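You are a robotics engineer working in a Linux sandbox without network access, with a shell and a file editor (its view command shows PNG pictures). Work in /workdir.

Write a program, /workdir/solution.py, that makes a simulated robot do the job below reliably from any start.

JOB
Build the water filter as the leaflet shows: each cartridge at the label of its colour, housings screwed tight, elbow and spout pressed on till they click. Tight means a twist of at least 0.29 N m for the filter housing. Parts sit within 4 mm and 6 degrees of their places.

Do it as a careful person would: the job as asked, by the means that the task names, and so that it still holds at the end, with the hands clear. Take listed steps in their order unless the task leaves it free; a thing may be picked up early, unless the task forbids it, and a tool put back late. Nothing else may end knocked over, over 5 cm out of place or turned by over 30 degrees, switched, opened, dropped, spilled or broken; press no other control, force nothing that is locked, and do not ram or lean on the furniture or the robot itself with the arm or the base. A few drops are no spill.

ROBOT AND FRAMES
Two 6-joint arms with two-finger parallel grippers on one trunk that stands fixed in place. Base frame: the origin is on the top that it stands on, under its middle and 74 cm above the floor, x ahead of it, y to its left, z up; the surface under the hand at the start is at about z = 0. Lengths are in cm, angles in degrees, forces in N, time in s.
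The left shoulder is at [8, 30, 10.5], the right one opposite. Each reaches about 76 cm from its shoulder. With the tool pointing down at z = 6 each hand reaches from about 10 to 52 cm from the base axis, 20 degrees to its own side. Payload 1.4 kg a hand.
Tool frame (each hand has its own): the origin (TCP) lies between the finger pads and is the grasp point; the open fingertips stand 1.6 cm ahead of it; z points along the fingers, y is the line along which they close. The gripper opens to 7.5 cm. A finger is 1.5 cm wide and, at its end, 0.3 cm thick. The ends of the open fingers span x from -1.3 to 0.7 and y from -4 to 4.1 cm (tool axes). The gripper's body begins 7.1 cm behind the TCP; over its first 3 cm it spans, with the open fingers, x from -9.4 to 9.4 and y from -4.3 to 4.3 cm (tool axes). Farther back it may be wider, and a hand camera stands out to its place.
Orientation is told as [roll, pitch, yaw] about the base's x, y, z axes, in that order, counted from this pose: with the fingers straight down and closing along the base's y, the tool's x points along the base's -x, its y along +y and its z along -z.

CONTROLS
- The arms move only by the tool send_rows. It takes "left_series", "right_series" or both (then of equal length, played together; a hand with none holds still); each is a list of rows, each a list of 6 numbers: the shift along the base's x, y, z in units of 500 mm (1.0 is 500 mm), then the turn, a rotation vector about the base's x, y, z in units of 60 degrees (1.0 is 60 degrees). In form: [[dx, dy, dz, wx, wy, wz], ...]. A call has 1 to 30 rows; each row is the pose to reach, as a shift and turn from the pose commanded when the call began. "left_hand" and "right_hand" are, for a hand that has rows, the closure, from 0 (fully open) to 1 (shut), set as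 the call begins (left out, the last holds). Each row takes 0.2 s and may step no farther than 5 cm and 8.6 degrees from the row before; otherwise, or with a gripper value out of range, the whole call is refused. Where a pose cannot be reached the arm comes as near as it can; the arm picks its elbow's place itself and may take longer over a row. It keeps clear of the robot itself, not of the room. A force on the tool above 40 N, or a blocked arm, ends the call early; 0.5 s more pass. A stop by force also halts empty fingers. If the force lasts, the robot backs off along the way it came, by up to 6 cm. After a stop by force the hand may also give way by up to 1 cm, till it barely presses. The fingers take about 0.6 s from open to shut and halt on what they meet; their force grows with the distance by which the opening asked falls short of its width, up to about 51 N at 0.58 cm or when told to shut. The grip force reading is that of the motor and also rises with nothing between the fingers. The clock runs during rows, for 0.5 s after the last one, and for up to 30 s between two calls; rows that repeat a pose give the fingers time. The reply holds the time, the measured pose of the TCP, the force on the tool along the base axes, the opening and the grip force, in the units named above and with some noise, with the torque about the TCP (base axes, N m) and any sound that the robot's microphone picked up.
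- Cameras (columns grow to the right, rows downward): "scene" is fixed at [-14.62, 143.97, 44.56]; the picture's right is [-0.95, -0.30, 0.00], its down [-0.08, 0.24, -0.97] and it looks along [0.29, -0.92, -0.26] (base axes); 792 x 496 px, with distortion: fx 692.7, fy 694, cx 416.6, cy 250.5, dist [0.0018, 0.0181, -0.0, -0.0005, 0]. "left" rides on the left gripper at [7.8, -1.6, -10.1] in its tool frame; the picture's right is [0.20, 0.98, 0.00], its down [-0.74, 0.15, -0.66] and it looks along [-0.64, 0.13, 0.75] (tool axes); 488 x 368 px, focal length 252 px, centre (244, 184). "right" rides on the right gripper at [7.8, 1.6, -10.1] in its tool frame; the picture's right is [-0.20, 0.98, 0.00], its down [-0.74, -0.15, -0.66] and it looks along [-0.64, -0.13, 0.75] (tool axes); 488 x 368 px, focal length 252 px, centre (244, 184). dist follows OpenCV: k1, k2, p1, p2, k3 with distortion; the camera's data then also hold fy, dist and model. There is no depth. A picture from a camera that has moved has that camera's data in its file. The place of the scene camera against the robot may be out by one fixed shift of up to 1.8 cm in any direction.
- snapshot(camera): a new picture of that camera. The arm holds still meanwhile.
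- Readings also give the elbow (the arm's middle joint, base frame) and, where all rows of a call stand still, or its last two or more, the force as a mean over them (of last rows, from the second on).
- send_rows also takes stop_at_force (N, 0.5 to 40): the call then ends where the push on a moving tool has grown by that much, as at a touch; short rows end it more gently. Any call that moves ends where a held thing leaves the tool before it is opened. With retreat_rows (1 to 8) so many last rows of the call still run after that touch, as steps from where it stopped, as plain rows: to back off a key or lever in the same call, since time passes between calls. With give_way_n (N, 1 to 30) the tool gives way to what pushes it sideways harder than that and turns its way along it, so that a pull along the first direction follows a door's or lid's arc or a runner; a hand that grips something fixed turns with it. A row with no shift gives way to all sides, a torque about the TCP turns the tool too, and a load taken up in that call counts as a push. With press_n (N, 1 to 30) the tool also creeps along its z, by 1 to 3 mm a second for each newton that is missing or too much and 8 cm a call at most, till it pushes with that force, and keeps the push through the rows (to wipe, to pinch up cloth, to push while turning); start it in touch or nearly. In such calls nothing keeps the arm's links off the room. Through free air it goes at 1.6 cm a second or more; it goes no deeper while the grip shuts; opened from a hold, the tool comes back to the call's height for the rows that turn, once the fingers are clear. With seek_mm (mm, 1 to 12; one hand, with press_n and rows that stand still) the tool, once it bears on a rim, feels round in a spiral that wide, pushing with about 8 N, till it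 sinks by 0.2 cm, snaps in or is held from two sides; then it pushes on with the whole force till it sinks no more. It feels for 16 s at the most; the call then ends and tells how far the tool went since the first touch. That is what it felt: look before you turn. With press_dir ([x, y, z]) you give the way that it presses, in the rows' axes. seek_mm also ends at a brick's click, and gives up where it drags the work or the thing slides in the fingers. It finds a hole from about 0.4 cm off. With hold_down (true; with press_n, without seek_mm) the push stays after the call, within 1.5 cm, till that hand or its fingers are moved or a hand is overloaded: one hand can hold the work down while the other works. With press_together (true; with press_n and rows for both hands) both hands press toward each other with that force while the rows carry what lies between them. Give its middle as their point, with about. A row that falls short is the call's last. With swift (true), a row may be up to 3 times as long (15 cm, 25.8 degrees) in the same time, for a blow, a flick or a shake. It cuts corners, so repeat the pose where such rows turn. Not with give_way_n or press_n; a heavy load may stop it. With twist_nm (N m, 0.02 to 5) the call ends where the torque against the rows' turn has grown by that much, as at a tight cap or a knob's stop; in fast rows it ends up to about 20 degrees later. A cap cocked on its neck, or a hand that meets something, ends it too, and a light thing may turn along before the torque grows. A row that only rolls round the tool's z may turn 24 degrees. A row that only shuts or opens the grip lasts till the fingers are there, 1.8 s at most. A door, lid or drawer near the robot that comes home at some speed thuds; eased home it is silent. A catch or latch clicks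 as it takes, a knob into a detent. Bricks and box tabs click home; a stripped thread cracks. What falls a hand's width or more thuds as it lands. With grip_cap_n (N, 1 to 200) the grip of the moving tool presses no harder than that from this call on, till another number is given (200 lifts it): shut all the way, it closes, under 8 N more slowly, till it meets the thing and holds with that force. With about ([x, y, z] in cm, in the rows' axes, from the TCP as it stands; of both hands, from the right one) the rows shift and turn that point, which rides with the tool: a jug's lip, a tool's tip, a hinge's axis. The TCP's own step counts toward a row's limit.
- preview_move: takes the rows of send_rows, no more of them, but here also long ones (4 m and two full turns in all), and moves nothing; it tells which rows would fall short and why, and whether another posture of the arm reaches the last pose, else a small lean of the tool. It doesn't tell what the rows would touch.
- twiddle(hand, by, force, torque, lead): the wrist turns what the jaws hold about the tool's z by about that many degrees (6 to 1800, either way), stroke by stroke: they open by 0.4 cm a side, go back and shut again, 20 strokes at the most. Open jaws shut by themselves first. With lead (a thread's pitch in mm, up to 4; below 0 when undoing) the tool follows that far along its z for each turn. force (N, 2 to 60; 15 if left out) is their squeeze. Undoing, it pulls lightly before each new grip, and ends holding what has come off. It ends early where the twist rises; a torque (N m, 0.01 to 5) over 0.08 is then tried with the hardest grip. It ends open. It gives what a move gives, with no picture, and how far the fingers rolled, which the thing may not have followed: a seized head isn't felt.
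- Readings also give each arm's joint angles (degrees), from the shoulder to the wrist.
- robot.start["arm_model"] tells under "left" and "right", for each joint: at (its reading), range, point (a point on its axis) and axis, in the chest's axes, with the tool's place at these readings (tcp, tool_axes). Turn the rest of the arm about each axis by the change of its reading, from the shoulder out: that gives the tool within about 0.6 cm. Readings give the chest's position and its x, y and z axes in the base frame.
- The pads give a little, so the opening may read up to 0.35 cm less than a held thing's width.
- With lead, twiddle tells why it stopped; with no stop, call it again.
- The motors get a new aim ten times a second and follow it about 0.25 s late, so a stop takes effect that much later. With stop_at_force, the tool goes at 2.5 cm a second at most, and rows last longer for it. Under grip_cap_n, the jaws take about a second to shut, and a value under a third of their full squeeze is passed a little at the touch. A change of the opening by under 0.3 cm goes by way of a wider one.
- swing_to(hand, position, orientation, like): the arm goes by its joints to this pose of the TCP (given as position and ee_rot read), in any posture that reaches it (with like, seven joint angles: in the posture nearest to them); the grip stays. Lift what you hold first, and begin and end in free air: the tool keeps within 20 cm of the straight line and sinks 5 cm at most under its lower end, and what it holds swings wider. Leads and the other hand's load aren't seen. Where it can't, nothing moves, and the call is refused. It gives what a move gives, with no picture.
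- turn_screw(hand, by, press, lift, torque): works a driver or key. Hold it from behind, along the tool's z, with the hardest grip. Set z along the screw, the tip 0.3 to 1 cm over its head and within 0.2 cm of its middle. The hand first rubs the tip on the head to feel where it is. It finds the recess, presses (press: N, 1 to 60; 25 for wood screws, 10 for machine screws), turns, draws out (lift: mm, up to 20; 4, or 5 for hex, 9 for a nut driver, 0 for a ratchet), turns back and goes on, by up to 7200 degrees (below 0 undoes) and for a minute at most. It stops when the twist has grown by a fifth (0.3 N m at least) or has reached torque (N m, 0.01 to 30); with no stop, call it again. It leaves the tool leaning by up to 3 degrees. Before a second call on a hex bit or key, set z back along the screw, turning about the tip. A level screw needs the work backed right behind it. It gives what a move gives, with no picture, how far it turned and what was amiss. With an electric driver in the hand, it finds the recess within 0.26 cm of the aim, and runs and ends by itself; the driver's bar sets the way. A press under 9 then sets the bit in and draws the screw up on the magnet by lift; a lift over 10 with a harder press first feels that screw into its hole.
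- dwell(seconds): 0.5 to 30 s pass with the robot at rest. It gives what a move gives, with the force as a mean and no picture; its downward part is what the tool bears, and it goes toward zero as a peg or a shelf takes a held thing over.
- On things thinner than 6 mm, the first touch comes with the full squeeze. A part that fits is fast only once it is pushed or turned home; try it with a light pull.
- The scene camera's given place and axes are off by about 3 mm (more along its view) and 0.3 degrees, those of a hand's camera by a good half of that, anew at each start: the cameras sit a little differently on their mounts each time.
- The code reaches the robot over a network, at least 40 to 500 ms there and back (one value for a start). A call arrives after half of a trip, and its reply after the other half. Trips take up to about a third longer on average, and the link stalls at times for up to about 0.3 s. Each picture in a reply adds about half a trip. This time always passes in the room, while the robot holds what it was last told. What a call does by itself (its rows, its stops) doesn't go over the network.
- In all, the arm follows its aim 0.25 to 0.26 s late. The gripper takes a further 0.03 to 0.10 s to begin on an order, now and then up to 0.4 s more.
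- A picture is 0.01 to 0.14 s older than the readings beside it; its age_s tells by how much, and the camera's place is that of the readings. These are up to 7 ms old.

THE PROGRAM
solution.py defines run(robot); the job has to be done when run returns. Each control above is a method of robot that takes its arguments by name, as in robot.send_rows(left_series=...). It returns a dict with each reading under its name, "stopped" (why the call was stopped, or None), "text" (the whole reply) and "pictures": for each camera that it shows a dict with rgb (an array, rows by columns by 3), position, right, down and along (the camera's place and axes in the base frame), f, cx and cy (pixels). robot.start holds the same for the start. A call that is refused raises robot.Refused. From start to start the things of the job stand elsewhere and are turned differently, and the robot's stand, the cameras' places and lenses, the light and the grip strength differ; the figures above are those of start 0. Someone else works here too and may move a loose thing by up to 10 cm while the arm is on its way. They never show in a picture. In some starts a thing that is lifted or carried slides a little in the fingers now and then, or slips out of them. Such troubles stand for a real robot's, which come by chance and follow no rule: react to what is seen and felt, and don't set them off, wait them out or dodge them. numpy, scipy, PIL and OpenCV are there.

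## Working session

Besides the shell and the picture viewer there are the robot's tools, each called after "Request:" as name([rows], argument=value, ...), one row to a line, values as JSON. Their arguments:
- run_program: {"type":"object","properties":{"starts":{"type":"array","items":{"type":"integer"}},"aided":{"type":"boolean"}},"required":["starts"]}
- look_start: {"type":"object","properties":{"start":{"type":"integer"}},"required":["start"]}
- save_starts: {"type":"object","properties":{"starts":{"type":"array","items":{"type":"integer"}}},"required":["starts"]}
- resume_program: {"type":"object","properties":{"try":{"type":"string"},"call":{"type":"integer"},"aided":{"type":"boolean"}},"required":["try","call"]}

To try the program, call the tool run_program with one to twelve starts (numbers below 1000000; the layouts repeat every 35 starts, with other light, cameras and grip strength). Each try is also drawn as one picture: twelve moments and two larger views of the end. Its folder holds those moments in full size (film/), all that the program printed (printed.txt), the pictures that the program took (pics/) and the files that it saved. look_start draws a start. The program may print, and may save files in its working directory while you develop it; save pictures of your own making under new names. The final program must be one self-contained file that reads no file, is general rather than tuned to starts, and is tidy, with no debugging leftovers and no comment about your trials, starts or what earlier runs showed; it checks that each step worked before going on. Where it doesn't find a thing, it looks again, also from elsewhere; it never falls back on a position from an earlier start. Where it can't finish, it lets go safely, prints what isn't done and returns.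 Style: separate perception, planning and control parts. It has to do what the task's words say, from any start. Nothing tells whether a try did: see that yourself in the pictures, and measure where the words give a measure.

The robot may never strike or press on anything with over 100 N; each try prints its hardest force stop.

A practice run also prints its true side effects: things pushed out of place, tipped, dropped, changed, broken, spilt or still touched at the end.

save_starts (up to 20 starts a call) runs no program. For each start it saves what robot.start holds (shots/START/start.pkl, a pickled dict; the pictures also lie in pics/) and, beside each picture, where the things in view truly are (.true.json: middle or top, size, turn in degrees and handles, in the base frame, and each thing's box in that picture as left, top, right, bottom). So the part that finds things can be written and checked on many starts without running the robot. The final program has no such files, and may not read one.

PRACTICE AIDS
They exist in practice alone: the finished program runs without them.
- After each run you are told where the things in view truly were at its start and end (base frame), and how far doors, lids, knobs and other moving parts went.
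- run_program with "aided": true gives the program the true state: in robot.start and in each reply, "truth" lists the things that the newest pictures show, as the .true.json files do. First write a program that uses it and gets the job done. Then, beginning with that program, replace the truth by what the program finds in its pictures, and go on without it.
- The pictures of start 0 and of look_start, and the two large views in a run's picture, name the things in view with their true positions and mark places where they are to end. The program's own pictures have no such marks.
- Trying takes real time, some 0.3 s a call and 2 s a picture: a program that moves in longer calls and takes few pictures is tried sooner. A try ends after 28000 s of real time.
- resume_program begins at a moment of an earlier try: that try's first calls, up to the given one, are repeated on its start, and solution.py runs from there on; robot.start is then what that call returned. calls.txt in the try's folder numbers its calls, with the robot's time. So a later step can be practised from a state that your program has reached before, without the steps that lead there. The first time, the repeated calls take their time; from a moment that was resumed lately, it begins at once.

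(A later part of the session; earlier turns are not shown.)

View /workdir/v/a.png

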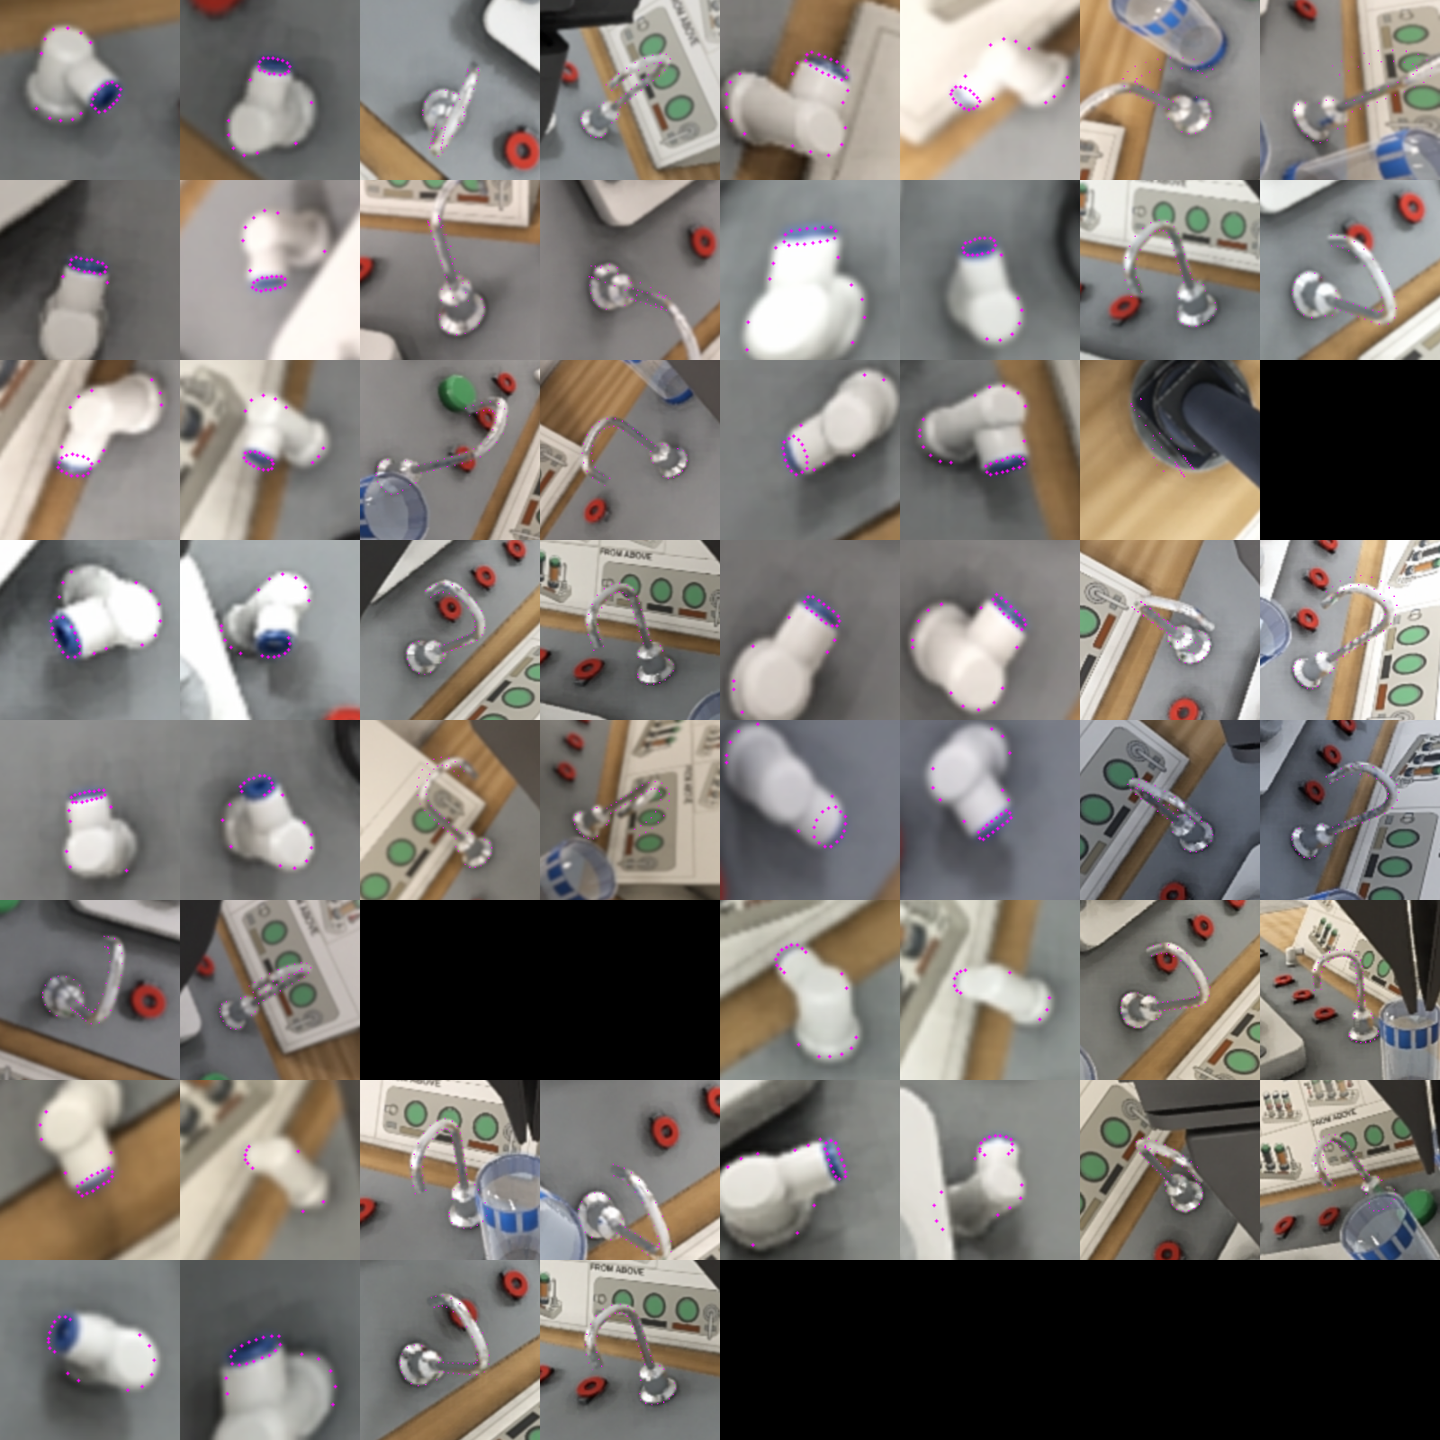

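```bash
cd /workdir && wc src/*.py && cat src/a_geometry.py src/b_arm.py
```

```text
   184    654   5736 src/a_geometry.py
   160   1062   8028 src/b_arm.py
    78    405   3681 src/c2_atlas.py
   282   1572  12984 src/c_vision.py
   161   1050   8061 src/d_parts.py
   154    893   7390 src/e_world.py
    61    334   3060 src/f_detect.py
   194   1295  10931 src/g2_find.py
   107    552   4967 src/g_track.py
   420   2677  22352 src/h_plan.py
   125    639   6164 src/i_control.py
   303   1385  13831 src/j_task.py
  2229  12518 107185 total
import itertools
from collections import Counter
from dataclasses import dataclass, field
from functools import cached_property

import cv2
import numpy as np
from scipy.sparse.csgraph import dijkstra
from scipy.spatial.transform import Rotation

# ======================================================================================
# Geometry. Lengths are in cm and angles in degrees; a pose is a 4 x 4 matrix.
# ======================================================================================

X, Y, Z = np.eye(3)


def norm(v):
    return np.linalg.norm(v, axis=-1)


def unit(v):
    return np.asarray(v) / np.maximum(norm(v), 1e-12)[..., None]


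def wrap(angle):
    return (angle + 180.0) % 360.0 - 180.0


def heading(v):
    return np.degrees(np.arctan2(v[..., 1], v[..., 0]))


def angle_between(a, b):
    return np.degrees(np.arccos(np.clip(np.sum(unit(a) * unit(b), -1), -1.0, 1.0)))


def leading(flags):
    """How many of the flags hold before the first that doesn't."""
    return int(np.argmin(np.append(flags, False)))


def shift(v):
    """The pose(s) that shift by v."""
    v = np.asarray(v, float)
    pose = np.tile(np.eye(4), v.shape[:-1] + (1, 1))
    pose[..., :3, 3] = v
    return pose


def turn(axis, angle=1.0):
    """The pose(s) that turn by the rotation vector axis * angle."""
    vector = np.asarray(axis, float) * np.asarray(angle, float)[..., None]
    pose = np.tile(np.eye(4), vector.shape[:-1] + (1, 1))
    matrix = Rotation.from_rotvec(vector.reshape(-1, 3), degrees=True).as_matrix()
    pose[..., :3, :3] = matrix.reshape(vector.shape[:-1] + (3, 3))
    return pose


def frame(x_axis, y_axis, z_axis, origin):
    pose = np.eye(4)
    pose[:3, :3] = Rotation.from_matrix(np.column_stack([x_axis, y_axis, z_axis])).as_matrix()
    pose[:3, 3] = origin
    return pose


def inverse(pose):
    return np.linalg.inv(pose)


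def place_of(pose):
    return pose[..., :3, 3]


def axis_of(pose):
    return pose[..., :3, 2]


def lying(pose):
    return abs(pose[2, 2]) < 0.6


def turn_of(pose):
    return Rotation.from_matrix(pose[..., :3, :3]).as_rotvec(degrees=True)


def carry(pose, points):
    """Points (n x 3) moved by one pose, or by each of a stack of poses."""
    return np.asarray(points) @ np.swapaxes(pose[..., :3, :3], -1, -2) + pose[..., None, :3, 3]


def nudge(step):
    """The pose(s) of a step: three shifts and a rotation vector."""
    step = np.asarray(step, float)
    return shift(step[..., :3]) @ turn(step[..., 3:])


def step_of(pose):
    return np.concatenate([place_of(pose), turn_of(pose)], -1)


def about(point, pose):
    """The same motion, made about a point instead of the origin."""
    return shift(point) @ pose @ shift(-np.asarray(point))


def swing(a, b):
    """The shortest turn that takes direction a to direction b."""
    return turn(unit(np.cross(a, b)), angle_between(a, b))


def blend(start, goal, fractions):
    """Poses on the straight way between two poses."""
    fractions = np.asarray(fractions, float)
    poses = turn(turn_of(goal @ inverse(start)), fractions) @ start
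    poses[..., :3, 3] = place_of(start) + fractions[..., None] * (place_of(goal) - place_of(start))
    return poses


def circle(radius, height, centre=(0.0, 0.0), count=48):
    angles = np.arange(count) * 2 * np.pi / count
    return np.column_stack([centre[0] + radius * np.cos(angles), centre[1] + radius * np.sin(angles),
                            np.full(count, height)])


def lathe(profile, centre=(0.0, 0.0), count=48):
    """Points on the round body whose profile is a list of (radius, height)."""
    return np.vstack([circle(radius, height, centre, count) for radius, height in profile])


def grid(*ranges):
    return np.array(list(itertools.product(*ranges)), float)


def rounded_rectangle(half_x, half_y, radius, height):
    arc = circle(radius, height)
    return np.vstack([arc + [x * (half_x - radius), y * (half_y - radius), 0] for x, y in grid((-1, 1), (-1, 1))])


def polyline(knots, spacing):
    """Evenly spaced points along a chain of knots."""
    knots = np.asarray(knots, float)
    length = np.append(0, np.cumsum(norm(np.diff(knots, axis=0))))
    along = np.linspace(0, length[-1], int(np.ceil(length[-1] / spacing)) + 1)
    return np.column_stack([np.interp(along, length, column) for column in knots.T])


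@dataclass
class Solid:
    """A block whose upright edges are rounded, at most to a cylinder."""
    pose: np.ndarray
    half: np.ndarray
    radius: float = 0.0

    def moved(self, pose):
        return Solid(pose @ self.pose, self.half, self.radius)

    def distance(self, points):
        """The distance of points from the surface; below zero inside."""
        beyond = np.abs((points - place_of(self.pose)) @ self.pose[:3, :3]) - self.half
        flat = beyond[..., :2] + self.radius
        side, top = norm(np.maximum(flat, 0)) + np.minimum(flat.max(-1), 0) - self.radius, beyond[..., 2]
        return np.hypot(np.maximum(side, 0), np.maximum(top, 0)) + np.minimum(np.maximum(side, top), 0)

    def bounds(self):
        extent = np.abs(self.pose[:3, :3]) @ self.half
        return place_of(self.pose) - extent, place_of(self.pose) + extent

    def cloud(self):
        rim = rounded_rectangle(*self.half[:2], self.radius, self.half[2])[::4]
        return carry(self.pose, np.vstack([rim, -rim]))


def block(low, high, radius=0.0):
    return Solid(shift(np.add(low, high) / 2), np.subtract(high, low) / 2, radius)


def rod(start, end, radius):
    way = np.subtract(end, start)
    return Solid(shift(np.add(start, end) / 2) @ swing(Z, way), np.array([radius, radius, norm(way) / 2]), radius)


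def post(radius, low, high, x=0.0):
    return rod([x, 0, low], [x, 0, high], radius)
from a_geometry import *
# ======================================================================================
# The robot's body
# ======================================================================================

SIDES = {"left": 1.0, "right": -1.0}
DOWN = np.diag([-1.0, 1.0, -1.0, 1.0])  # the tool with its fingers straight down
FULL_OPENING = 7.5

# Sections of a finger in the tool frame: z, least x, greatest x, thickness.
FINGER = ((1.6, -0.6, 0.7, 0.2), (-1.4, -2.6, 0.75, 0.65), (-5.2, -5.3, 0.8, 2.3), (-7.0, -9.4, 0.8, 2.3))


def camera_mount(side):
    """The pose of a hand's camera in its tool frame."""
    s = SIDES[side]
    right, along = np.array([0.2032 * s, 0.9791, 0.0]), np.array([-0.6425, 0.1333 * s, 0.7546])
    return frame(right, np.cross(along, right), along, [7.77, -1.6 * s, -10.13])


def gripper_pieces(side, opening):
    """The gripper as convex clouds of points in the tool frame."""
    half, s = opening / 2, SIDES[side]
    pieces = [grid((-9.0, 0.2), (-4.3, 4.3), (-7.0, -9.0)),
              grid((-1.0, 0.7), (s * (half - 3.6), s * half), (-6.4, -7.1))]
    for way in (-1, 1):
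        sections = [grid((low, high), (way * half, way * (half + thick)), [z]) for z, low, high, thick in FINGER]
        pieces += [np.vstack(pair) for pair in itertools.pairwise(sections)]
    return pieces


def gripper_balls(opening):
    """The gripper as balls (x, y, z, radius) in the tool frame, with a margin that grows away from the tips."""
    balls = [(x, y, -7.6, 1.9) for x, y in grid(np.linspace(-8.2, -0.4, 5), np.linspace(-3.1, 3.1, 4))]
    for z in (1.35, 0.8, 0.0, -1.0, -2.2, -3.5, -5.0, -6.4):
        low, high, thick = (np.interp(-z, -np.array(FINGER)[:, 0], column) for column in np.array(FINGER).T[1:])
        across = np.linspace(low + thick / 2 + 0.1, high - thick / 2 - 0.1, 3 if z > -2 else 4)
        balls += [(x, way * (opening + thick) / 2, z, thick / 2 + 0.2 - 0.06 * z) for x, way in grid(across, (-1, 1))]
    return np.array(balls)


class Arm:
    """An arm's state and kinematics as its motors tell them, and the errors by which it truly lies elsewhere."""

    AXES = (Z, Y, Y, Y, -X, Z)
    LINKS = np.array([[2, 0, 0], [0, 0, 26.4], [-6, 0, 24.5], [0, 0, 7.4], [0, 0, 0], [4.4, 0, 16.63]])
    LOW = np.array([-143.0, -86.0, 8.0, -86.0, -86.0, -116.0])
    HIGH = np.array([143.0, 116.0, 170.0, 86.0, 86.0, 116.0])
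    # Shift and tilt of the stand, offsets of the joints, their sag per N m, shift and turn of the hand.
    ERROR_SPREAD = np.array([1, 1, 0.7, 0.4, 0.4, 0.01, 1, 1, 1, 3, 3, 3, 0.1, 0.15, 0.4, 0.2, 0.2, 0.4, 0.3, 0.3, 0.3])

    def __init__(self, side, base):
        self.side = side
        self.base = np.asarray(base, float)
        self.mount = camera_mount(side)
        self.errors = np.zeros(len(self.ERROR_SPREAD))
        self.joints = np.zeros(6)
        self.opening = FULL_OPENING
        camera = [8.4, -1.7 * SIDES[side], -10.9]
        # Upper arm, elbow, forearm, wrist, gripper motor, camera and its stalk: link, two ends, radius.
        self.limbs = ((1, [0, 0, -19], [0, 0, -5], 4.6), (2, [6, 0, -24.5], [1.5, 0, -21.5], 6.0),
                      (2, [0, 0, -17], [0, 0, 0], 4.2), (3, [-3.5, 0, -7.4], [-6, 0, 0], 4.2),
                      (5, [-4.4, 0, -10], [-4.4, 0, -17], 3.7), (5, camera, np.add(camera, [0.3, 0, -0.3]), 2.3),
                      (5, [-1.5, 0, -12.5], camera, 1.3))

    @property
    def pose(self):
        return self.tool(self.joints)

    def chain(self, joints):
        """The frames at the ends of the six links, counted from the arm's base; the last is the tool's."""
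        frames = [np.eye(4)]
        for axis, link, angle in zip(self.AXES, self.LINKS, np.moveaxis(joints, -1, 0)):
            frames.append(frames[-1] @ turn(axis, angle) @ shift(link))
        return frames[1:]

    def solve(self, pose):
        """The joint angles of a tool pose counted from the arm's base; out of reach, the elbow reads below zero."""
        wrist = carry(pose, [-self.LINKS[5]])[..., 0, :]
        yaw = heading(wrist)
        hand = turn(Z, -yaw) @ pose
        pitch = np.arctan2(hand[..., 0, 2], hand[..., 2, 2]) % (2 * np.pi)
        lean, roll = np.arcsin(np.clip(hand[..., 1, 2], -1, 1)), np.arctan2(hand[..., 1, 0], hand[..., 1, 1])
        out = norm(wrist[..., :2]) - self.LINKS[0, 0] - self.LINKS[3, 2] * np.sin(pitch)
        up = wrist[..., 2] - self.LINKS[3, 2] * np.cos(pitch)
        upper, fore = norm(self.LINKS[1:3])
        cosine = (out ** 2 + up ** 2 - upper ** 2 - fore ** 2) / (2 * upper * fore)
        bend = np.arccos(np.clip(cosine, -1, 1))
        shoulder = np.arctan2(out, up) - np.arctan2(fore * np.sin(bend), upper + fore * np.cos(bend))
        elbow = bend - np.arctan2(self.LINKS[2, 0], self.LINKS[2, 2])
        angles = [shoulder, np.where(cosine < 0.985, elbow, -1.0), pitch - shoulder - elbow, lean, roll]
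        return np.stack([yaw, *np.degrees(angles)], -1)

    def read_pose(self, joints):
        """The tool's pose as the motors tell it."""
        return shift(self.base) @ self.chain(joints)[-1]

    def read_joints(self, pose):
        return self.solve(shift(-self.base) @ pose)

    @staticmethod
    def joint_errors(joints, errors):
        pitches = np.radians(np.cumsum(joints[..., 1:4], -1) - [0, 14, 0])
        moments = np.sin(pitches) * [7.5, 4.5, 1.3]
        sag = np.cumsum(moments[..., ::-1], -1)[..., ::-1] * errors[..., 12:15]
        return errors[..., 6:12] + sag @ np.eye(6)[1:4]

    def frames(self, joints, errors=None):
        """Where the links truly are at these readings."""
        errors = self.errors if errors is None else errors
        stand = shift(self.base) @ nudge(errors[..., :6])
        frames = [stand @ link for link in self.chain(joints + self.joint_errors(joints, errors))]
        return frames[:-1] + [frames[-1] @ nudge(errors[..., 15:])]

    def tool(self, joints, errors=None):
        """Where the tool truly is at these readings."""
        return self.frames(joints, errors)[-1]

    def reach(self, pose):
        """The readings at which the tool truly has this pose."""
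        stand = shift(self.base) @ nudge(self.errors[:6])
        true = self.solve(inverse(stand) @ pose @ inverse(nudge(self.errors[15:])))
        joints = true
        for _ in range(3):
            joints = true - self.joint_errors(joints, self.errors)
        return joints

    def slack(self, joints):
        """How far the joints are from their nearest limit."""
        return np.minimum(joints - self.LOW, self.HIGH - joints).min(-1)

    def balls(self, joints, hand):
        """The centres and radii of balls that fill the arm from its elbow on, and of those of the hand (tool frame)."""
        frames = self.frames(joints)
        rows = [(link, polyline([start, end], 0.8 * radius), radius) for link, start, end, radius in self.limbs[1:]]
        rows.append((5, hand[:, :3], hand[:, 3]))
        return (np.concatenate([carry(frames[link], centres) for link, centres, _ in rows], -2),
                np.concatenate([np.broadcast_to(radius, len(centres)) for _, centres, radius in rows]))

    def solids(self, joints):
        """The arm without its gripper."""
        frames = self.frames(joints)
        solids = []
        for link, start, end, radius in self.limbs:
            extra = 0.7 * radius * unit(np.subtract(end, start))
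            solids.append(rod(start - extra, end + extra, radius).moved(frames[link]))
        return solids

    def gripper(self):
        return [carry(self.pose, piece) for piece in gripper_pieces(self.side, self.opening)]


def stand_solids(arms):
    """What never moves of the robot: the camera mast and the arms' feet."""
    solids = [post(5.3, 0, 4), post(4.5, 0, 10), rod([0, 0, 8], [-16.5, 0, 56], 2.8)]
    for arm in arms:
        foot = shift(arm.base * [1, 1, 0])
        solids += [block([-3.7, -10, 0], [3.7, 10, 0.3]).moved(foot), post(4.6, 0, 8).moved(foot),
                   post(5.6, 7, 15).moved(foot)]
    return solids
```

```bash
cd /workdir && cat src/c_vision.py src/d_parts.py; head -c 1500 src/c2_atlas.py
```

```text
from b_arm import *
# ======================================================================================
# Perception 1: pictures, and the fitting of a body's contours to them
# ======================================================================================


class View:
    """A picture with the model of its camera; a hand's picture keeps the arm's readings."""

    def __init__(self, picture, arm=None):
        self.rgb = cv2.GaussianBlur(np.asarray(picture["rgb"], np.float32), (0, 0), 0.6)
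        self.focal = np.array([picture["f"], picture.get("fy", picture["f"])])
        self.centre = np.array([picture["cx"], picture["cy"]]) - 0.5
        self.lens = picture.get("dist")
        self.size = np.array(self.rgb.shape[1::-1])
        self.pose = frame(picture["right"], picture["down"], picture["along"], picture["position"])
        self.blocked = np.zeros(self.rgb.shape[:2], np.uint8)
        self.arm = arm
        self.joints = arm and arm.joints
        self.refresh()

    def refresh(self):
        """Take on what is now known of the arm's errors."""
        if self.arm:
            self.pose = self.arm.tool(self.joints) @ self.arm.mount

    @cached_property
    def smooth(self):
        return cv2.GaussianBlur(self.rgb, (0, 0), 2)

    @property
    def eye(self):
        return place_of(self.pose)

    def depth(self, points):
        return (points - self.eye) @ axis_of(self.pose)

    def project(self, points):
        """The pixels of points given in the base frame."""
        local = (points - self.eye) @ self.pose[:3, :3]
        flat = np.clip(local[..., :2] / np.maximum(local[..., 2:], 0.05), -40, 40)
        if self.lens is not None:
            square = np.minimum(np.sum(flat ** 2, -1, keepdims=True), 1.5)
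            k1, k2, p1, p2, k3 = self.lens
            flat = (flat * (1 + square * (k1 + square * (k2 + square * k3)))
                    + 2 * flat * (flat @ [p2, p1])[..., None] + square * [p2, p1])
        return flat * self.focal + self.centre

    def cover(self, clouds, margin=0):
        """The mask of what convex clouds of points (base frame) cover, grown by a margin in pixels."""
        mask = np.zeros(self.rgb.shape[:2], np.uint8)
        for cloud in clouds:
            cloud = cloud[self.depth(cloud) > 0.5]
            if len(cloud) > 2:
                hull = cv2.convexHull(np.round(self.project(cloud)).astype(np.int32))
                cv2.fillConvexPoly(mask, hull, 1)
                if margin:
                    cv2.polylines(mask, [hull], True, 1, 2 * margin)
        return mask

    def shows(self, pixels, hidden=None):
        """Which pixels lie in the picture, clear of the robot and of a mask."""
        inside = np.all((pixels > 2) & (pixels < self.size - 3), -1)
        return inside & (pick(self.blocked if hidden is None else self.blocked | hidden, pixels) == 0)


def pick(image, pixels):
    """The values of the nearest pixels."""
    columns = np.clip(np.round(pixels[..., 0]), 0, image.shape[1] - 1).astype(int)
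    rows = np.clip(np.round(pixels[..., 1]), 0, image.shape[0] - 1).astype(int)
    return image[rows, columns]


# What a surface has more of than its surroundings, as weights of red, green and blue.
LIGHTER = np.array([0.2, 0.3, 0.5])
DARKER = np.array([-0.4, -0.4, -0.2])
REDDER = np.array([0.7, -0.7, 0.0])
GREENER = np.array([-0.8, 1.1, -0.3])
BLUER = np.array([-0.8, -0.2, 1.0])
YELLOWER = np.array([0.7, 0.3, -1.0])


@dataclass
class Silhouette:
    """The outline of a convex cloud of points. Without a contrast, any change of colour counts."""
    cloud: np.ndarray
    contrast: np.ndarray = None
    weight: float = 1.0
    behind: tuple = ()

    def sample(self, view, pose):
        """Points on the contour (body frame) and their outward normals in the picture."""
        cloud = self.cloud[view.depth(carry(pose, self.cloud)) > 2.0]
        if len(cloud) < 3:
            return np.zeros((0, 3)), np.zeros((0, 2))
        pixels = view.project(carry(pose, cloud))
        order = cv2.convexHull(pixels.astype(np.float32), returnPoints=False)[:, 0]
        order = np.append(order, order[0])
        sides = np.diff(pixels[order], axis=0)
        length = np.append(0, np.cumsum(np.minimum(norm(sides), 200.0)))
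        count = int(np.clip(length[-1] / 4, 32, 400))
        along = np.interp((np.arange(count) + 0.5) / count * length[-1], length, np.arange(len(order)))
        index = np.minimum(along.astype(int), len(sides) - 1)
        points = cloud[order[index]] + (along - index)[:, None] * (cloud[order[index + 1]] - cloud[order[index]])
        return points, unit(sides[index, ::-1] * [1, -1])


@dataclass
class Border:
    """The border of a flat face, running anticlockwise as seen from above."""
    line: np.ndarray
    contrast: np.ndarray = None
    weight: float = 1.0
    behind: tuple = ()

    def sample(self, view, pose):
        pixels = view.project(carry(pose, self.line))
        ahead = view.depth(carry(pose, self.line)) > 3.0
        return self.line[ahead], unit(np.gradient(pixels, axis=0)[ahead, ::-1] * [-1, 1])


@dataclass
class Tube:
    """Both outlines of a round tube along a curve."""
    curve: np.ndarray
    radius: float
    contrast: np.ndarray = None
    weight: float = 1.0
    behind: tuple = ()

    def sample(self, view, pose):
        sight = self.curve - carry(inverse(pose), [view.eye])
        out = self.radius * unit(np.cross(np.gradient(self.curve, axis=0), sight))
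        middles, points = np.vstack([self.curve, self.curve]), np.vstack([self.curve + out, self.curve - out])
        return points, unit(view.project(carry(pose, points)) - view.project(carry(pose, middles)))


@dataclass
class Squeezed:
    """The contour of a soft body that is pressed to a share of its width along y."""
    contour: Tube
    share: float
    contrast: np.ndarray = None
    weight: float = 1.0
    behind: tuple = ()

    def sample(self, view, pose):
        points, out = self.contour.sample(view, pose * [1, self.share, 1, 1])
        points = points * [1, self.share, 1]
        normals = unit(np.gradient(view.project(carry(pose, points)), axis=0)[:, ::-1] * [1, -1])
        return points, normals * np.sign(np.sum(normals * out, 1))[:, None]


@dataclass
class Rim:
    """A circle on a round body where the colour changes, as far as its surface faces the camera."""
    radius: float
    height: float
    out: tuple
    facing: tuple
    contrast: np.ndarray = None
    weight: float = 1.0
    behind: tuple = ()

    def sample(self, view, pose):
        """'out' (away from the coloured side) and 'facing' are given as (radial, axial) directions."""
        points, radial = circle(self.radius, self.height), circle(1.0, 0.0)
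        sight = unit(carry(inverse(pose), [view.eye]) - points)
        seen = np.sum(sight * unit(self.facing[0] * radial + self.facing[1] * Z), 1) > 0.15
        pixels = view.project(carry(pose, points))
        normals = unit((np.roll(pixels, -1, 0) - np.roll(pixels, 1, 0))[:, ::-1] * [1, -1])
        out = view.project(carry(pose, points + 0.1 * (self.out[0] * radial + self.out[1] * Z))) - pixels
        return points[seen], (normals * np.sign(np.sum(normals * out, 1))[:, None])[seen]


@dataclass
class Trace:
    """The visible contour points of a body in one view, and the edges found for them."""
    points: np.ndarray
    normals: np.ndarray
    contrasts: np.ndarray
    weights: np.ndarray
    edges: np.ndarray = None
    strengths: np.ndarray = None

    def gaps(self, view, pose):
        """How far, in pixels, each contour point lies outside its edge."""
        return np.sum((view.project(carry(pose, self.points)) - self.edges) * self.normals, -1)


def trace(view, contours, pose, hidden=None, whole=False):
    """The contours as far as they show; 'whole' keeps what is masked or outside the picture, too."""
    columns = []
    for contour in contours:
        points, normals = contour.sample(view, pose)
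        pixels = view.project(carry(pose, points))
        seen = view.shows(pixels, hidden) | whole
        if contour.behind and seen.any():
            seen &= pick(view.cover([carry(pose, cloud) for cloud in contour.behind], 2), pixels) == 0
        contrast = np.zeros(3) if contour.contrast is None else contour.contrast
        columns.append((points[seen], normals[seen], np.tile(contrast, (seen.sum(), 1)),
                        np.full(seen.sum(), contour.weight)))
    return Trace(*map(np.concatenate, zip(*columns)))


def edge_response(change, contrasts):
    """How much a change of colour from outside to inside looks like the expected edge."""
    signed = np.sum(change * contrasts, -1)
    return np.where(contrasts.any(-1), np.maximum(signed, 0), 0.6 * norm(change))


def find_edges(view, outline, pose, reach):
    """Look along each normal, up to 'reach' pixels, for the best edge."""
    offsets = np.arange(-reach - 2, reach + 2.1, 0.5)
    pixels = view.project(carry(pose, outline.points))
    probes = (pixels[:, None] + offsets[:, None] * outline.normals[:, None]).astype(np.float32)
    colours = cv2.remap(view.rgb, probes, None, cv2.INTER_CUBIC, borderMode=cv2.BORDER_REPLICATE)
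    response = edge_response(colours[:, :-4] - colours[:, 4:], outline.contrasts[:, None])
    before, middle, after, offsets = response[:, :-2], response[:, 1:-1], response[:, 2:], offsets[3:-3]
    merit = middle / (middle + 25) * np.exp(-0.5 * (offsets / reach) ** 2) * ((middle >= before) & (middle > after))
    best = np.arange(len(pixels)), merit.argmax(1)
    bend = np.maximum(2 * middle[best] - before[best] - after[best], 1e-6)
    found = offsets[best[1]] + np.clip(0.25 * (after[best] - before[best]) / bend, -0.25, 0.25)
    outline.edges = pixels + found[:, None] * outline.normals
    outline.strengths = np.clip((middle[best] - 3) / 9, 0, 1) * (merit[best] > 0)


def rank_poses(view, contours, pose, candidates, hidden=None, blur=2.0, whole=False):
    """How well the contours, as seen at 'pose', match the picture's edges at each candidate pose."""
    outline = trace(view, contours, pose, hidden, whole)
    keep = slice(None, None, len(outline.points) // 160 + 1)
    normals, weights = outline.normals[keep], outline.weights[keep]
    smooth = view.smooth if blur == 2 else cv2.GaussianBlur(view.rgb, (0, 0), blur)
    pixels = view.project(carry(candidates, outline.points[keep]))
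    change = pick(smooth, pixels - blur * normals) - pick(smooth, pixels + blur * normals)
    response = edge_response(change, outline.contrasts[keep]) * view.shows(pixels, hidden)
    return response / (response + 25) @ weights / max(weights.sum(), 1.0)


@dataclass
class Fit:
    pose: np.ndarray
    support: float  # the share of the visible contour that lies on an edge
    count: float  # the number of such contour points
    information: np.ndarray  # what the pictures tell of a step of the body, in its own frame
    traces: list


EDGE_NOISE = 0.8  # pixels
EDGE_SWELL = 0.4  # blur and shade move all of a body's edges out or in by about so many pixels


def tether(pose, spread):
    """The stiffness that keeps a body within 'spread' of a pose: three shifts and three turns of its parent frame."""
    axes = np.kron(np.eye(2), pose[:3, :3])
    return axes.T @ np.diag(np.asarray(spread, float) ** -2) @ axes


def fit_body(views, contours, pose, stiffness, hidden=None, start=None, reaches=(6, 4, 3, 2, 2)):
    """Move a body, which is tethered to 'pose', till its contours lie on the edges of the views."""
    hidden = hidden or [None] * len(views)
    probes = nudge(np.vstack([np.zeros(6), 0.01 * np.eye(6)]))
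    current = pose if start is None else start
    for reach in reaches:
        traces = [(view, trace(view, contours, current, mask)) for view, mask in zip(views, hidden)]
        traces = [(view, outline) for view, outline in traces if len(outline.points)]
        if not traces:
            return Fit(pose, 0.0, 0.0, np.zeros((6, 6)), [])
        for view, outline in traces:
            find_edges(view, outline, current, reach)
        weights = np.concatenate([outline.weights for _, outline in traces])
        strengths = np.concatenate([outline.strengths for _, outline in traces])
        for scale in (0.6 * reach, 0.35 * reach, 0.25 * reach):
            gaps = np.hstack([outline.gaps(view, current @ probes) for view, outline in traces])
            slopes = (gaps[1:] - gaps[0]) / 0.01
            trust = weights * strengths / (1 + (gaps[0] / max(scale, 0.7)) ** 2) / EDGE_NOISE ** 2
            weighted = (slopes - (slopes @ trust / (trust.sum() + EDGE_SWELL ** -2))[:, None]) * trust
            information = weighted @ slopes.T
            pull = weighted @ gaps[0] + stiffness @ step_of(inverse(pose) @ current)
            current = current @ nudge(-np.linalg.solve(information + stiffness, pull))
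    count = np.sum(weights * strengths * np.exp(-0.5 * gaps[0] ** 2))
    return Fit(current, count / weights.sum(), count, information, traces)
from c2_atlas import *
# ======================================================================================
# The things of the job. A part's frame lies in the middle of its foot, with z up its axis.
# ======================================================================================


@dataclass(eq=False)
class Kind:
    name: str
    radius: float
    height: float
    contours: list
    solids: list
    round: bool = True
    may_lie: bool = False
    squeezed: float = 1.0  # the least share of its width that it keeps between the fingers

    def held_contours(self, opening):
        share = np.clip((opening + 0.12) / (2 * self.radius), self.squeezed, 1)
        return self.contours if share == 1 else [Squeezed(c, share, c.contrast) for c in self.contours]


BOARD_TOP, REST_TOP = 0.7, 1.42
SEAL_RESTS, WASHER_RESTS = grid((-10.0, -0.5, 9.0), [23.5]), grid([9.5], (-7.5, 0.0, 7.5))
BOSSES, BOSS_TOP, SPIGOT_TOP = (-8.4, 0.0, 8.4), 1.72, 3.65
INLET, OUTLET, PORT_TOP, STEM_TOP = -14.3, 14.3, 0.22, 1.9
MANIFOLD_DEPTH = 3.2


def board_kind():
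    """The drying board with its rests for seals and washers; its frame lies on the table under its middle."""
    corners = rounded_rectangle(15.5, 41.0, 2.0, BOARD_TOP)
    order = cv2.convexHull(corners[:, :2].astype(np.float32), returnPoints=False)[:, 0]
    solids = [block([-15.5, -41, -100], [15.5, 41, BOARD_TOP], 2.0)]
    for rests, half in ((SEAL_RESTS, 3.4), (WASHER_RESTS, 1.8)):
        solids += [block([x - half, y - 0.6, -2], [x + half, y + 0.6, REST_TOP]) for x, y in rests]
    border = Border(polyline(corners[np.append(order, order[0])], 0.7), BLUER, 0.3)
    return Kind("board", 41.0, BOARD_TOP, [border], solids, round=False)


def easel_kind():
    """The leaflet on its stand; its frame lies in the middle of the card's lower edge."""
    lean = turn(Y, 29)
    card = Silhouette(carry(lean, grid([0], np.linspace(-21, 21, 15), np.linspace(0.2, 30, 11))), LIGHTER)
    solids = [block([-0.7, -21.5, 0], [2, 21.5, 31]).moved(lean), block([4, -21.5, 0], [20, 21.5, 6])]
    return Kind("easel", 21.0, 27.0, [card], solids, round=False)


def manifold_kind():
    """Its frame lies in the middle of its top face; x runs from IN to OUT, and the labels lie toward -y."""
    body = []
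    for inset, z in ((0.27, 0), (0.08, -0.08), (0, -0.27), (0, -2.8)):
        body += [rounded_rectangle(16.5 - inset, 5.2 - inset, 1.8 - inset, z),
                 grid(np.linspace(-14, 14, 15), (inset - 5.2, 5.2 - inset), [z])]
    bosses = [lathe([(2.38, 0), (2.38, 1.57), (2.23, BOSS_TOP)], (x, 0)) for x in BOSSES]
    pegs = [lathe([(0.535, BOSS_TOP), (0.535, 3.41), (0.33, 3.62)], (x, 0)) for x in BOSSES]
    pegs += [lathe([(0.455, PORT_TOP), (0.455, 1.74), (0.335, 1.89)], (x, 0)) for x in (INLET, OUTLET)]
    ports = [lathe([(1.2, 0), (1.2, PORT_TOP)], (x, 0)) for x in (INLET, OUTLET)]
    labels = [grid((x - 3.37, x + 3.37), (-4.68, -3.32), [0.02]) for x in BOSSES]
    upright = tuple(bosses + pegs)
    contours = [Silhouette(np.vstack(body), LIGHTER, 0.5, upright)]
    contours += [Silhouette(c, DARKER, 1.0, tuple(u for u in upright if u is not c)) for c in bosses + ports]
    contours += [Silhouette(c, contrast, 1.0, upright) for c, contrast in zip(labels, (YELLOWER, DARKER, YELLOWER))]
    contours += [Silhouette(c, None, 0.4) for c in pegs]
    solids = [block([-16.5, -5.2, -MANIFOLD_DEPTH], [16.5, 5.2, 0], 1.8)]
    solids += [post(2.38, 0, BOSS_TOP, x) for x in BOSSES] + [post(0.54, 0, SPIGOT_TOP, x) for x in BOSSES]
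    solids += [post(0.46, 0, STEM_TOP, x) for x in (INLET, OUTLET)]
    return Kind("manifold", 17.0, SPIGOT_TOP, contours, solids, round=False)


def seal_kind():
    ring = circle(2.7, 0.25, count=10)
    return Kind("seal", 2.9, 0.5, [Tube(circle(2.645, 0.25), 0.26, DARKER)],
                [rod(a, b, 0.3) for a, b in zip(ring, np.roll(ring, 1, 0))], squeezed=0.5)


def washer_kind():
    contours = [Silhouette(lathe([(1.26, 0), (1.39, 0.13), (1.39, 0.33), (1.26, 0.46)]), REDDER),
                Rim(0.62, 0.43, (-1, 0), (1, 0), REDDER, 0.3)]
    return Kind("washer", 1.4, 0.45, contours, [post(1.4, 0, 0.45)])


def cartridge_kind(colour, contrast):
    contours = [Silhouette(lathe([(1.84, 0), (1.9, 0.06), (1.9, 7.94), (1.84, 8)]))]
    for end, out in ((0.0, -1), (8.0, 1)):
        contours += [Rim(1.9, end - 0.74 * out, (0, out), (1, 0), contrast),
                     Rim(1.84, end, (1, 0), (0, out), contrast, 0.5), Rim(0.64, end, (1, 0), (0, out), DARKER, 0.3)]
    return Kind(f"{colour} cartridge", 1.9, 8.0, contours, [post(1.9, 0, 8)], may_lie=True)


def cap_kind():
    return Kind("cap", 2.3, 1.8, [Silhouette(lathe([(2.275, 0.04), (2.275, 1.24), (1.85, 1.72)]), GREENER)],
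                [post(2.3, 0, 1.8)])


def housing_kind():
    contours = [Silhouette(lathe([(2.8, 0), (2.8, 1.35), (2.85, 8.89), (2.85, 10.73), (2.6, 11.3)])),
                Rim(2.8, 0, (1, -1), (1, 0), BLUER), Rim(2.8, 1.35, (0, 1), (1, 0), BLUER),
                Rim(2.85, 8.89, (0, -1), (1, 0), BLUER), Rim(2.85, 10.73, (0, 1), (1, 0), BLUER)]
    return Kind("housing", 2.85, 11.4, contours, [post(2.85, 0, 11.4)], may_lie=True)


def elbow_kind():
    """Its side port points along -x."""
    sideways = shift([0, 0, 2.35]) @ turn(Y, -90)
    flange, body = lathe([(1.17, 0.1), (1.17, 0.5)]), lathe([(0.96, 0.5), (0.96, 3.0), (0.57, 3.38)])
    port = carry(sideways, lathe([(0.77, 0.5), (0.77, 2.05)]))
    collet = carry(sideways, lathe([(0.61, 2.05), (0.61, 2.31)]))
    contours = [Silhouette(flange, LIGHTER, 0.5, (body, port, collet)),
                Silhouette(body, LIGHTER, 1.0, (flange, port, collet)),
                Silhouette(port, LIGHTER, 1.0, (flange, body, collet)), Silhouette(collet, BLUER, 0.6, (body,))]
    return Kind("elbow", 1.2, 3.4, contours, [post(1.15, 0, 3.4), rod([0, 0, 2.35], [-2.3, 0, 2.35], 0.8)], round=False)


def spout_kind():
    """Its neck bends toward -y."""
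    bend = np.radians(np.linspace(0, 180, 13))
    arch = np.column_stack([0 * bend, 2.8 * (np.cos(bend) - 1), 9.45 + 2.8 * np.sin(bend)])
    knots = np.vstack([[0, 0, 4.2], arch, [0, -5.6, 8.0]])
    flange, hub = lathe([(1.91, 0), (1.91, 0.08), (1.25, 0.9)]), lathe([(1.25, 0.9), (1.25, 2.75), (0.62, 3.62)])
    contours = [Tube(polyline(knots, 0.4), 0.39), Silhouette(flange, None, 1.0, (hub,)),
                Silhouette(hub, None, 0.5, (flange, lathe([(0.4, 3), (0.4, 10)])))]
    bones = np.vstack([[0, 0, 3], arch[::4], [0, -5.6, 7.7]])
    solids = [post(1.9, 0, 0.9), post(1.3, 0, 3.6)] + [rod(a, b, 0.7) for a, b in itertools.pairwise(bones)]
    return Kind("spout", 1.9, 12.7, contours, solids, round=False)


BOARD, EASEL, MANIFOLD, SEAL, WASHER = board_kind(), easel_kind(), manifold_kind(), seal_kind(), washer_kind()
CAP, HOUSING, ELBOW, SPOUT = cap_kind(), housing_kind(), elbow_kind(), spout_kind()
CARTRIDGES = (cartridge_kind("cream", YELLOWER), cartridge_kind("black", DARKER), cartridge_kind("orange", YELLOWER))


THREAD_PITCH, TIGHT_FOOT = 0.25, 0.5


@dataclass(eq=False)
class Step:
    """A part's seat on the manifold, how far above it the part begins to slide on, and how far the step has got."""
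    kind: Kind
    place: str
    seat: np.ndarray
    entry: float
    part: object = None
    clicked: bool = False
    tight: bool = False

    @property
    def done(self):
        return self.part is not None and (self.tight or self.kind is not HOUSING)


def leaflet():
    """The stages of the leaflet in their order, each a list of steps that may be taken in any order."""
    def row(kinds, foot, top):
        return [Step(kind, f"station {i + 1}", shift([x, 0, foot]), top - foot)
                for i, (kind, x) in enumerate(zip(kinds, BOSSES))]

    return [row(3 * [SEAL], 0.0, BOSS_TOP), row(3 * [WASHER], 1.78, SPIGOT_TOP), row(CARTRIDGES, 2.26, SPIGOT_TOP),
            row(3 * [CAP], 9.5, 10.3), row(3 * [HOUSING], 1.15, 11.3),
            [Step(ELBOW, "IN", shift([INLET, 0, 0.3]), STEM_TOP - 0.3)],
            [Step(SPOUT, "OUT", shift([OUTLET, 0, 0.3]), STEM_TOP - 0.3)]]
from c_vision import *
# ======================================================================================
# Perception 2: the arms' errors and the places of things, reckoned together from all sightings
# ======================================================================================


@dataclass(eq=False)
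class Landmark:
    """A body for as long as it lies still, and the pose that it is expected to rest in."""
    pose: np.ndarray
    expected: np.ndarray
    stiffness: np.ndarray

    def __post_init__(self):
        self.covariance = inverse(self.stiffness)


@dataclass
class Sighting:
    landmark: Landmark
    arm: Arm
    joints: np.ndarray
    in_hand: np.ndarray  # the body's pose in the tool frame
    weight: np.ndarray


class Atlas:
    PLAY = np.array([0.06, 0.06, 0.06, 0.15, 0.15, 0.15])  # what no model of an arm explains

    def __init__(self, arms):
        self.arms = arms
        self.sightings = []

    def note(self, landmark, view, fit):
        in_hand = view.arm.mount @ inverse(view.pose) @ fit.pose
        play = step_of(inverse(in_hand) @ nudge(np.diag(self.PLAY)) @ in_hand)
        weight = fit.information @ inverse(np.eye(6) + play.T @ play @ fit.information)
        self.sightings.append(Sighting(landmark, view.arm, view.joints, in_hand, weight))

    def adjust(self, tolerances=(3, 3)):
        """Gauss-Newton rounds over all errors and landmarks; a sighting beyond the tolerance counts less."""
        arms = self.arms
        marks 
```

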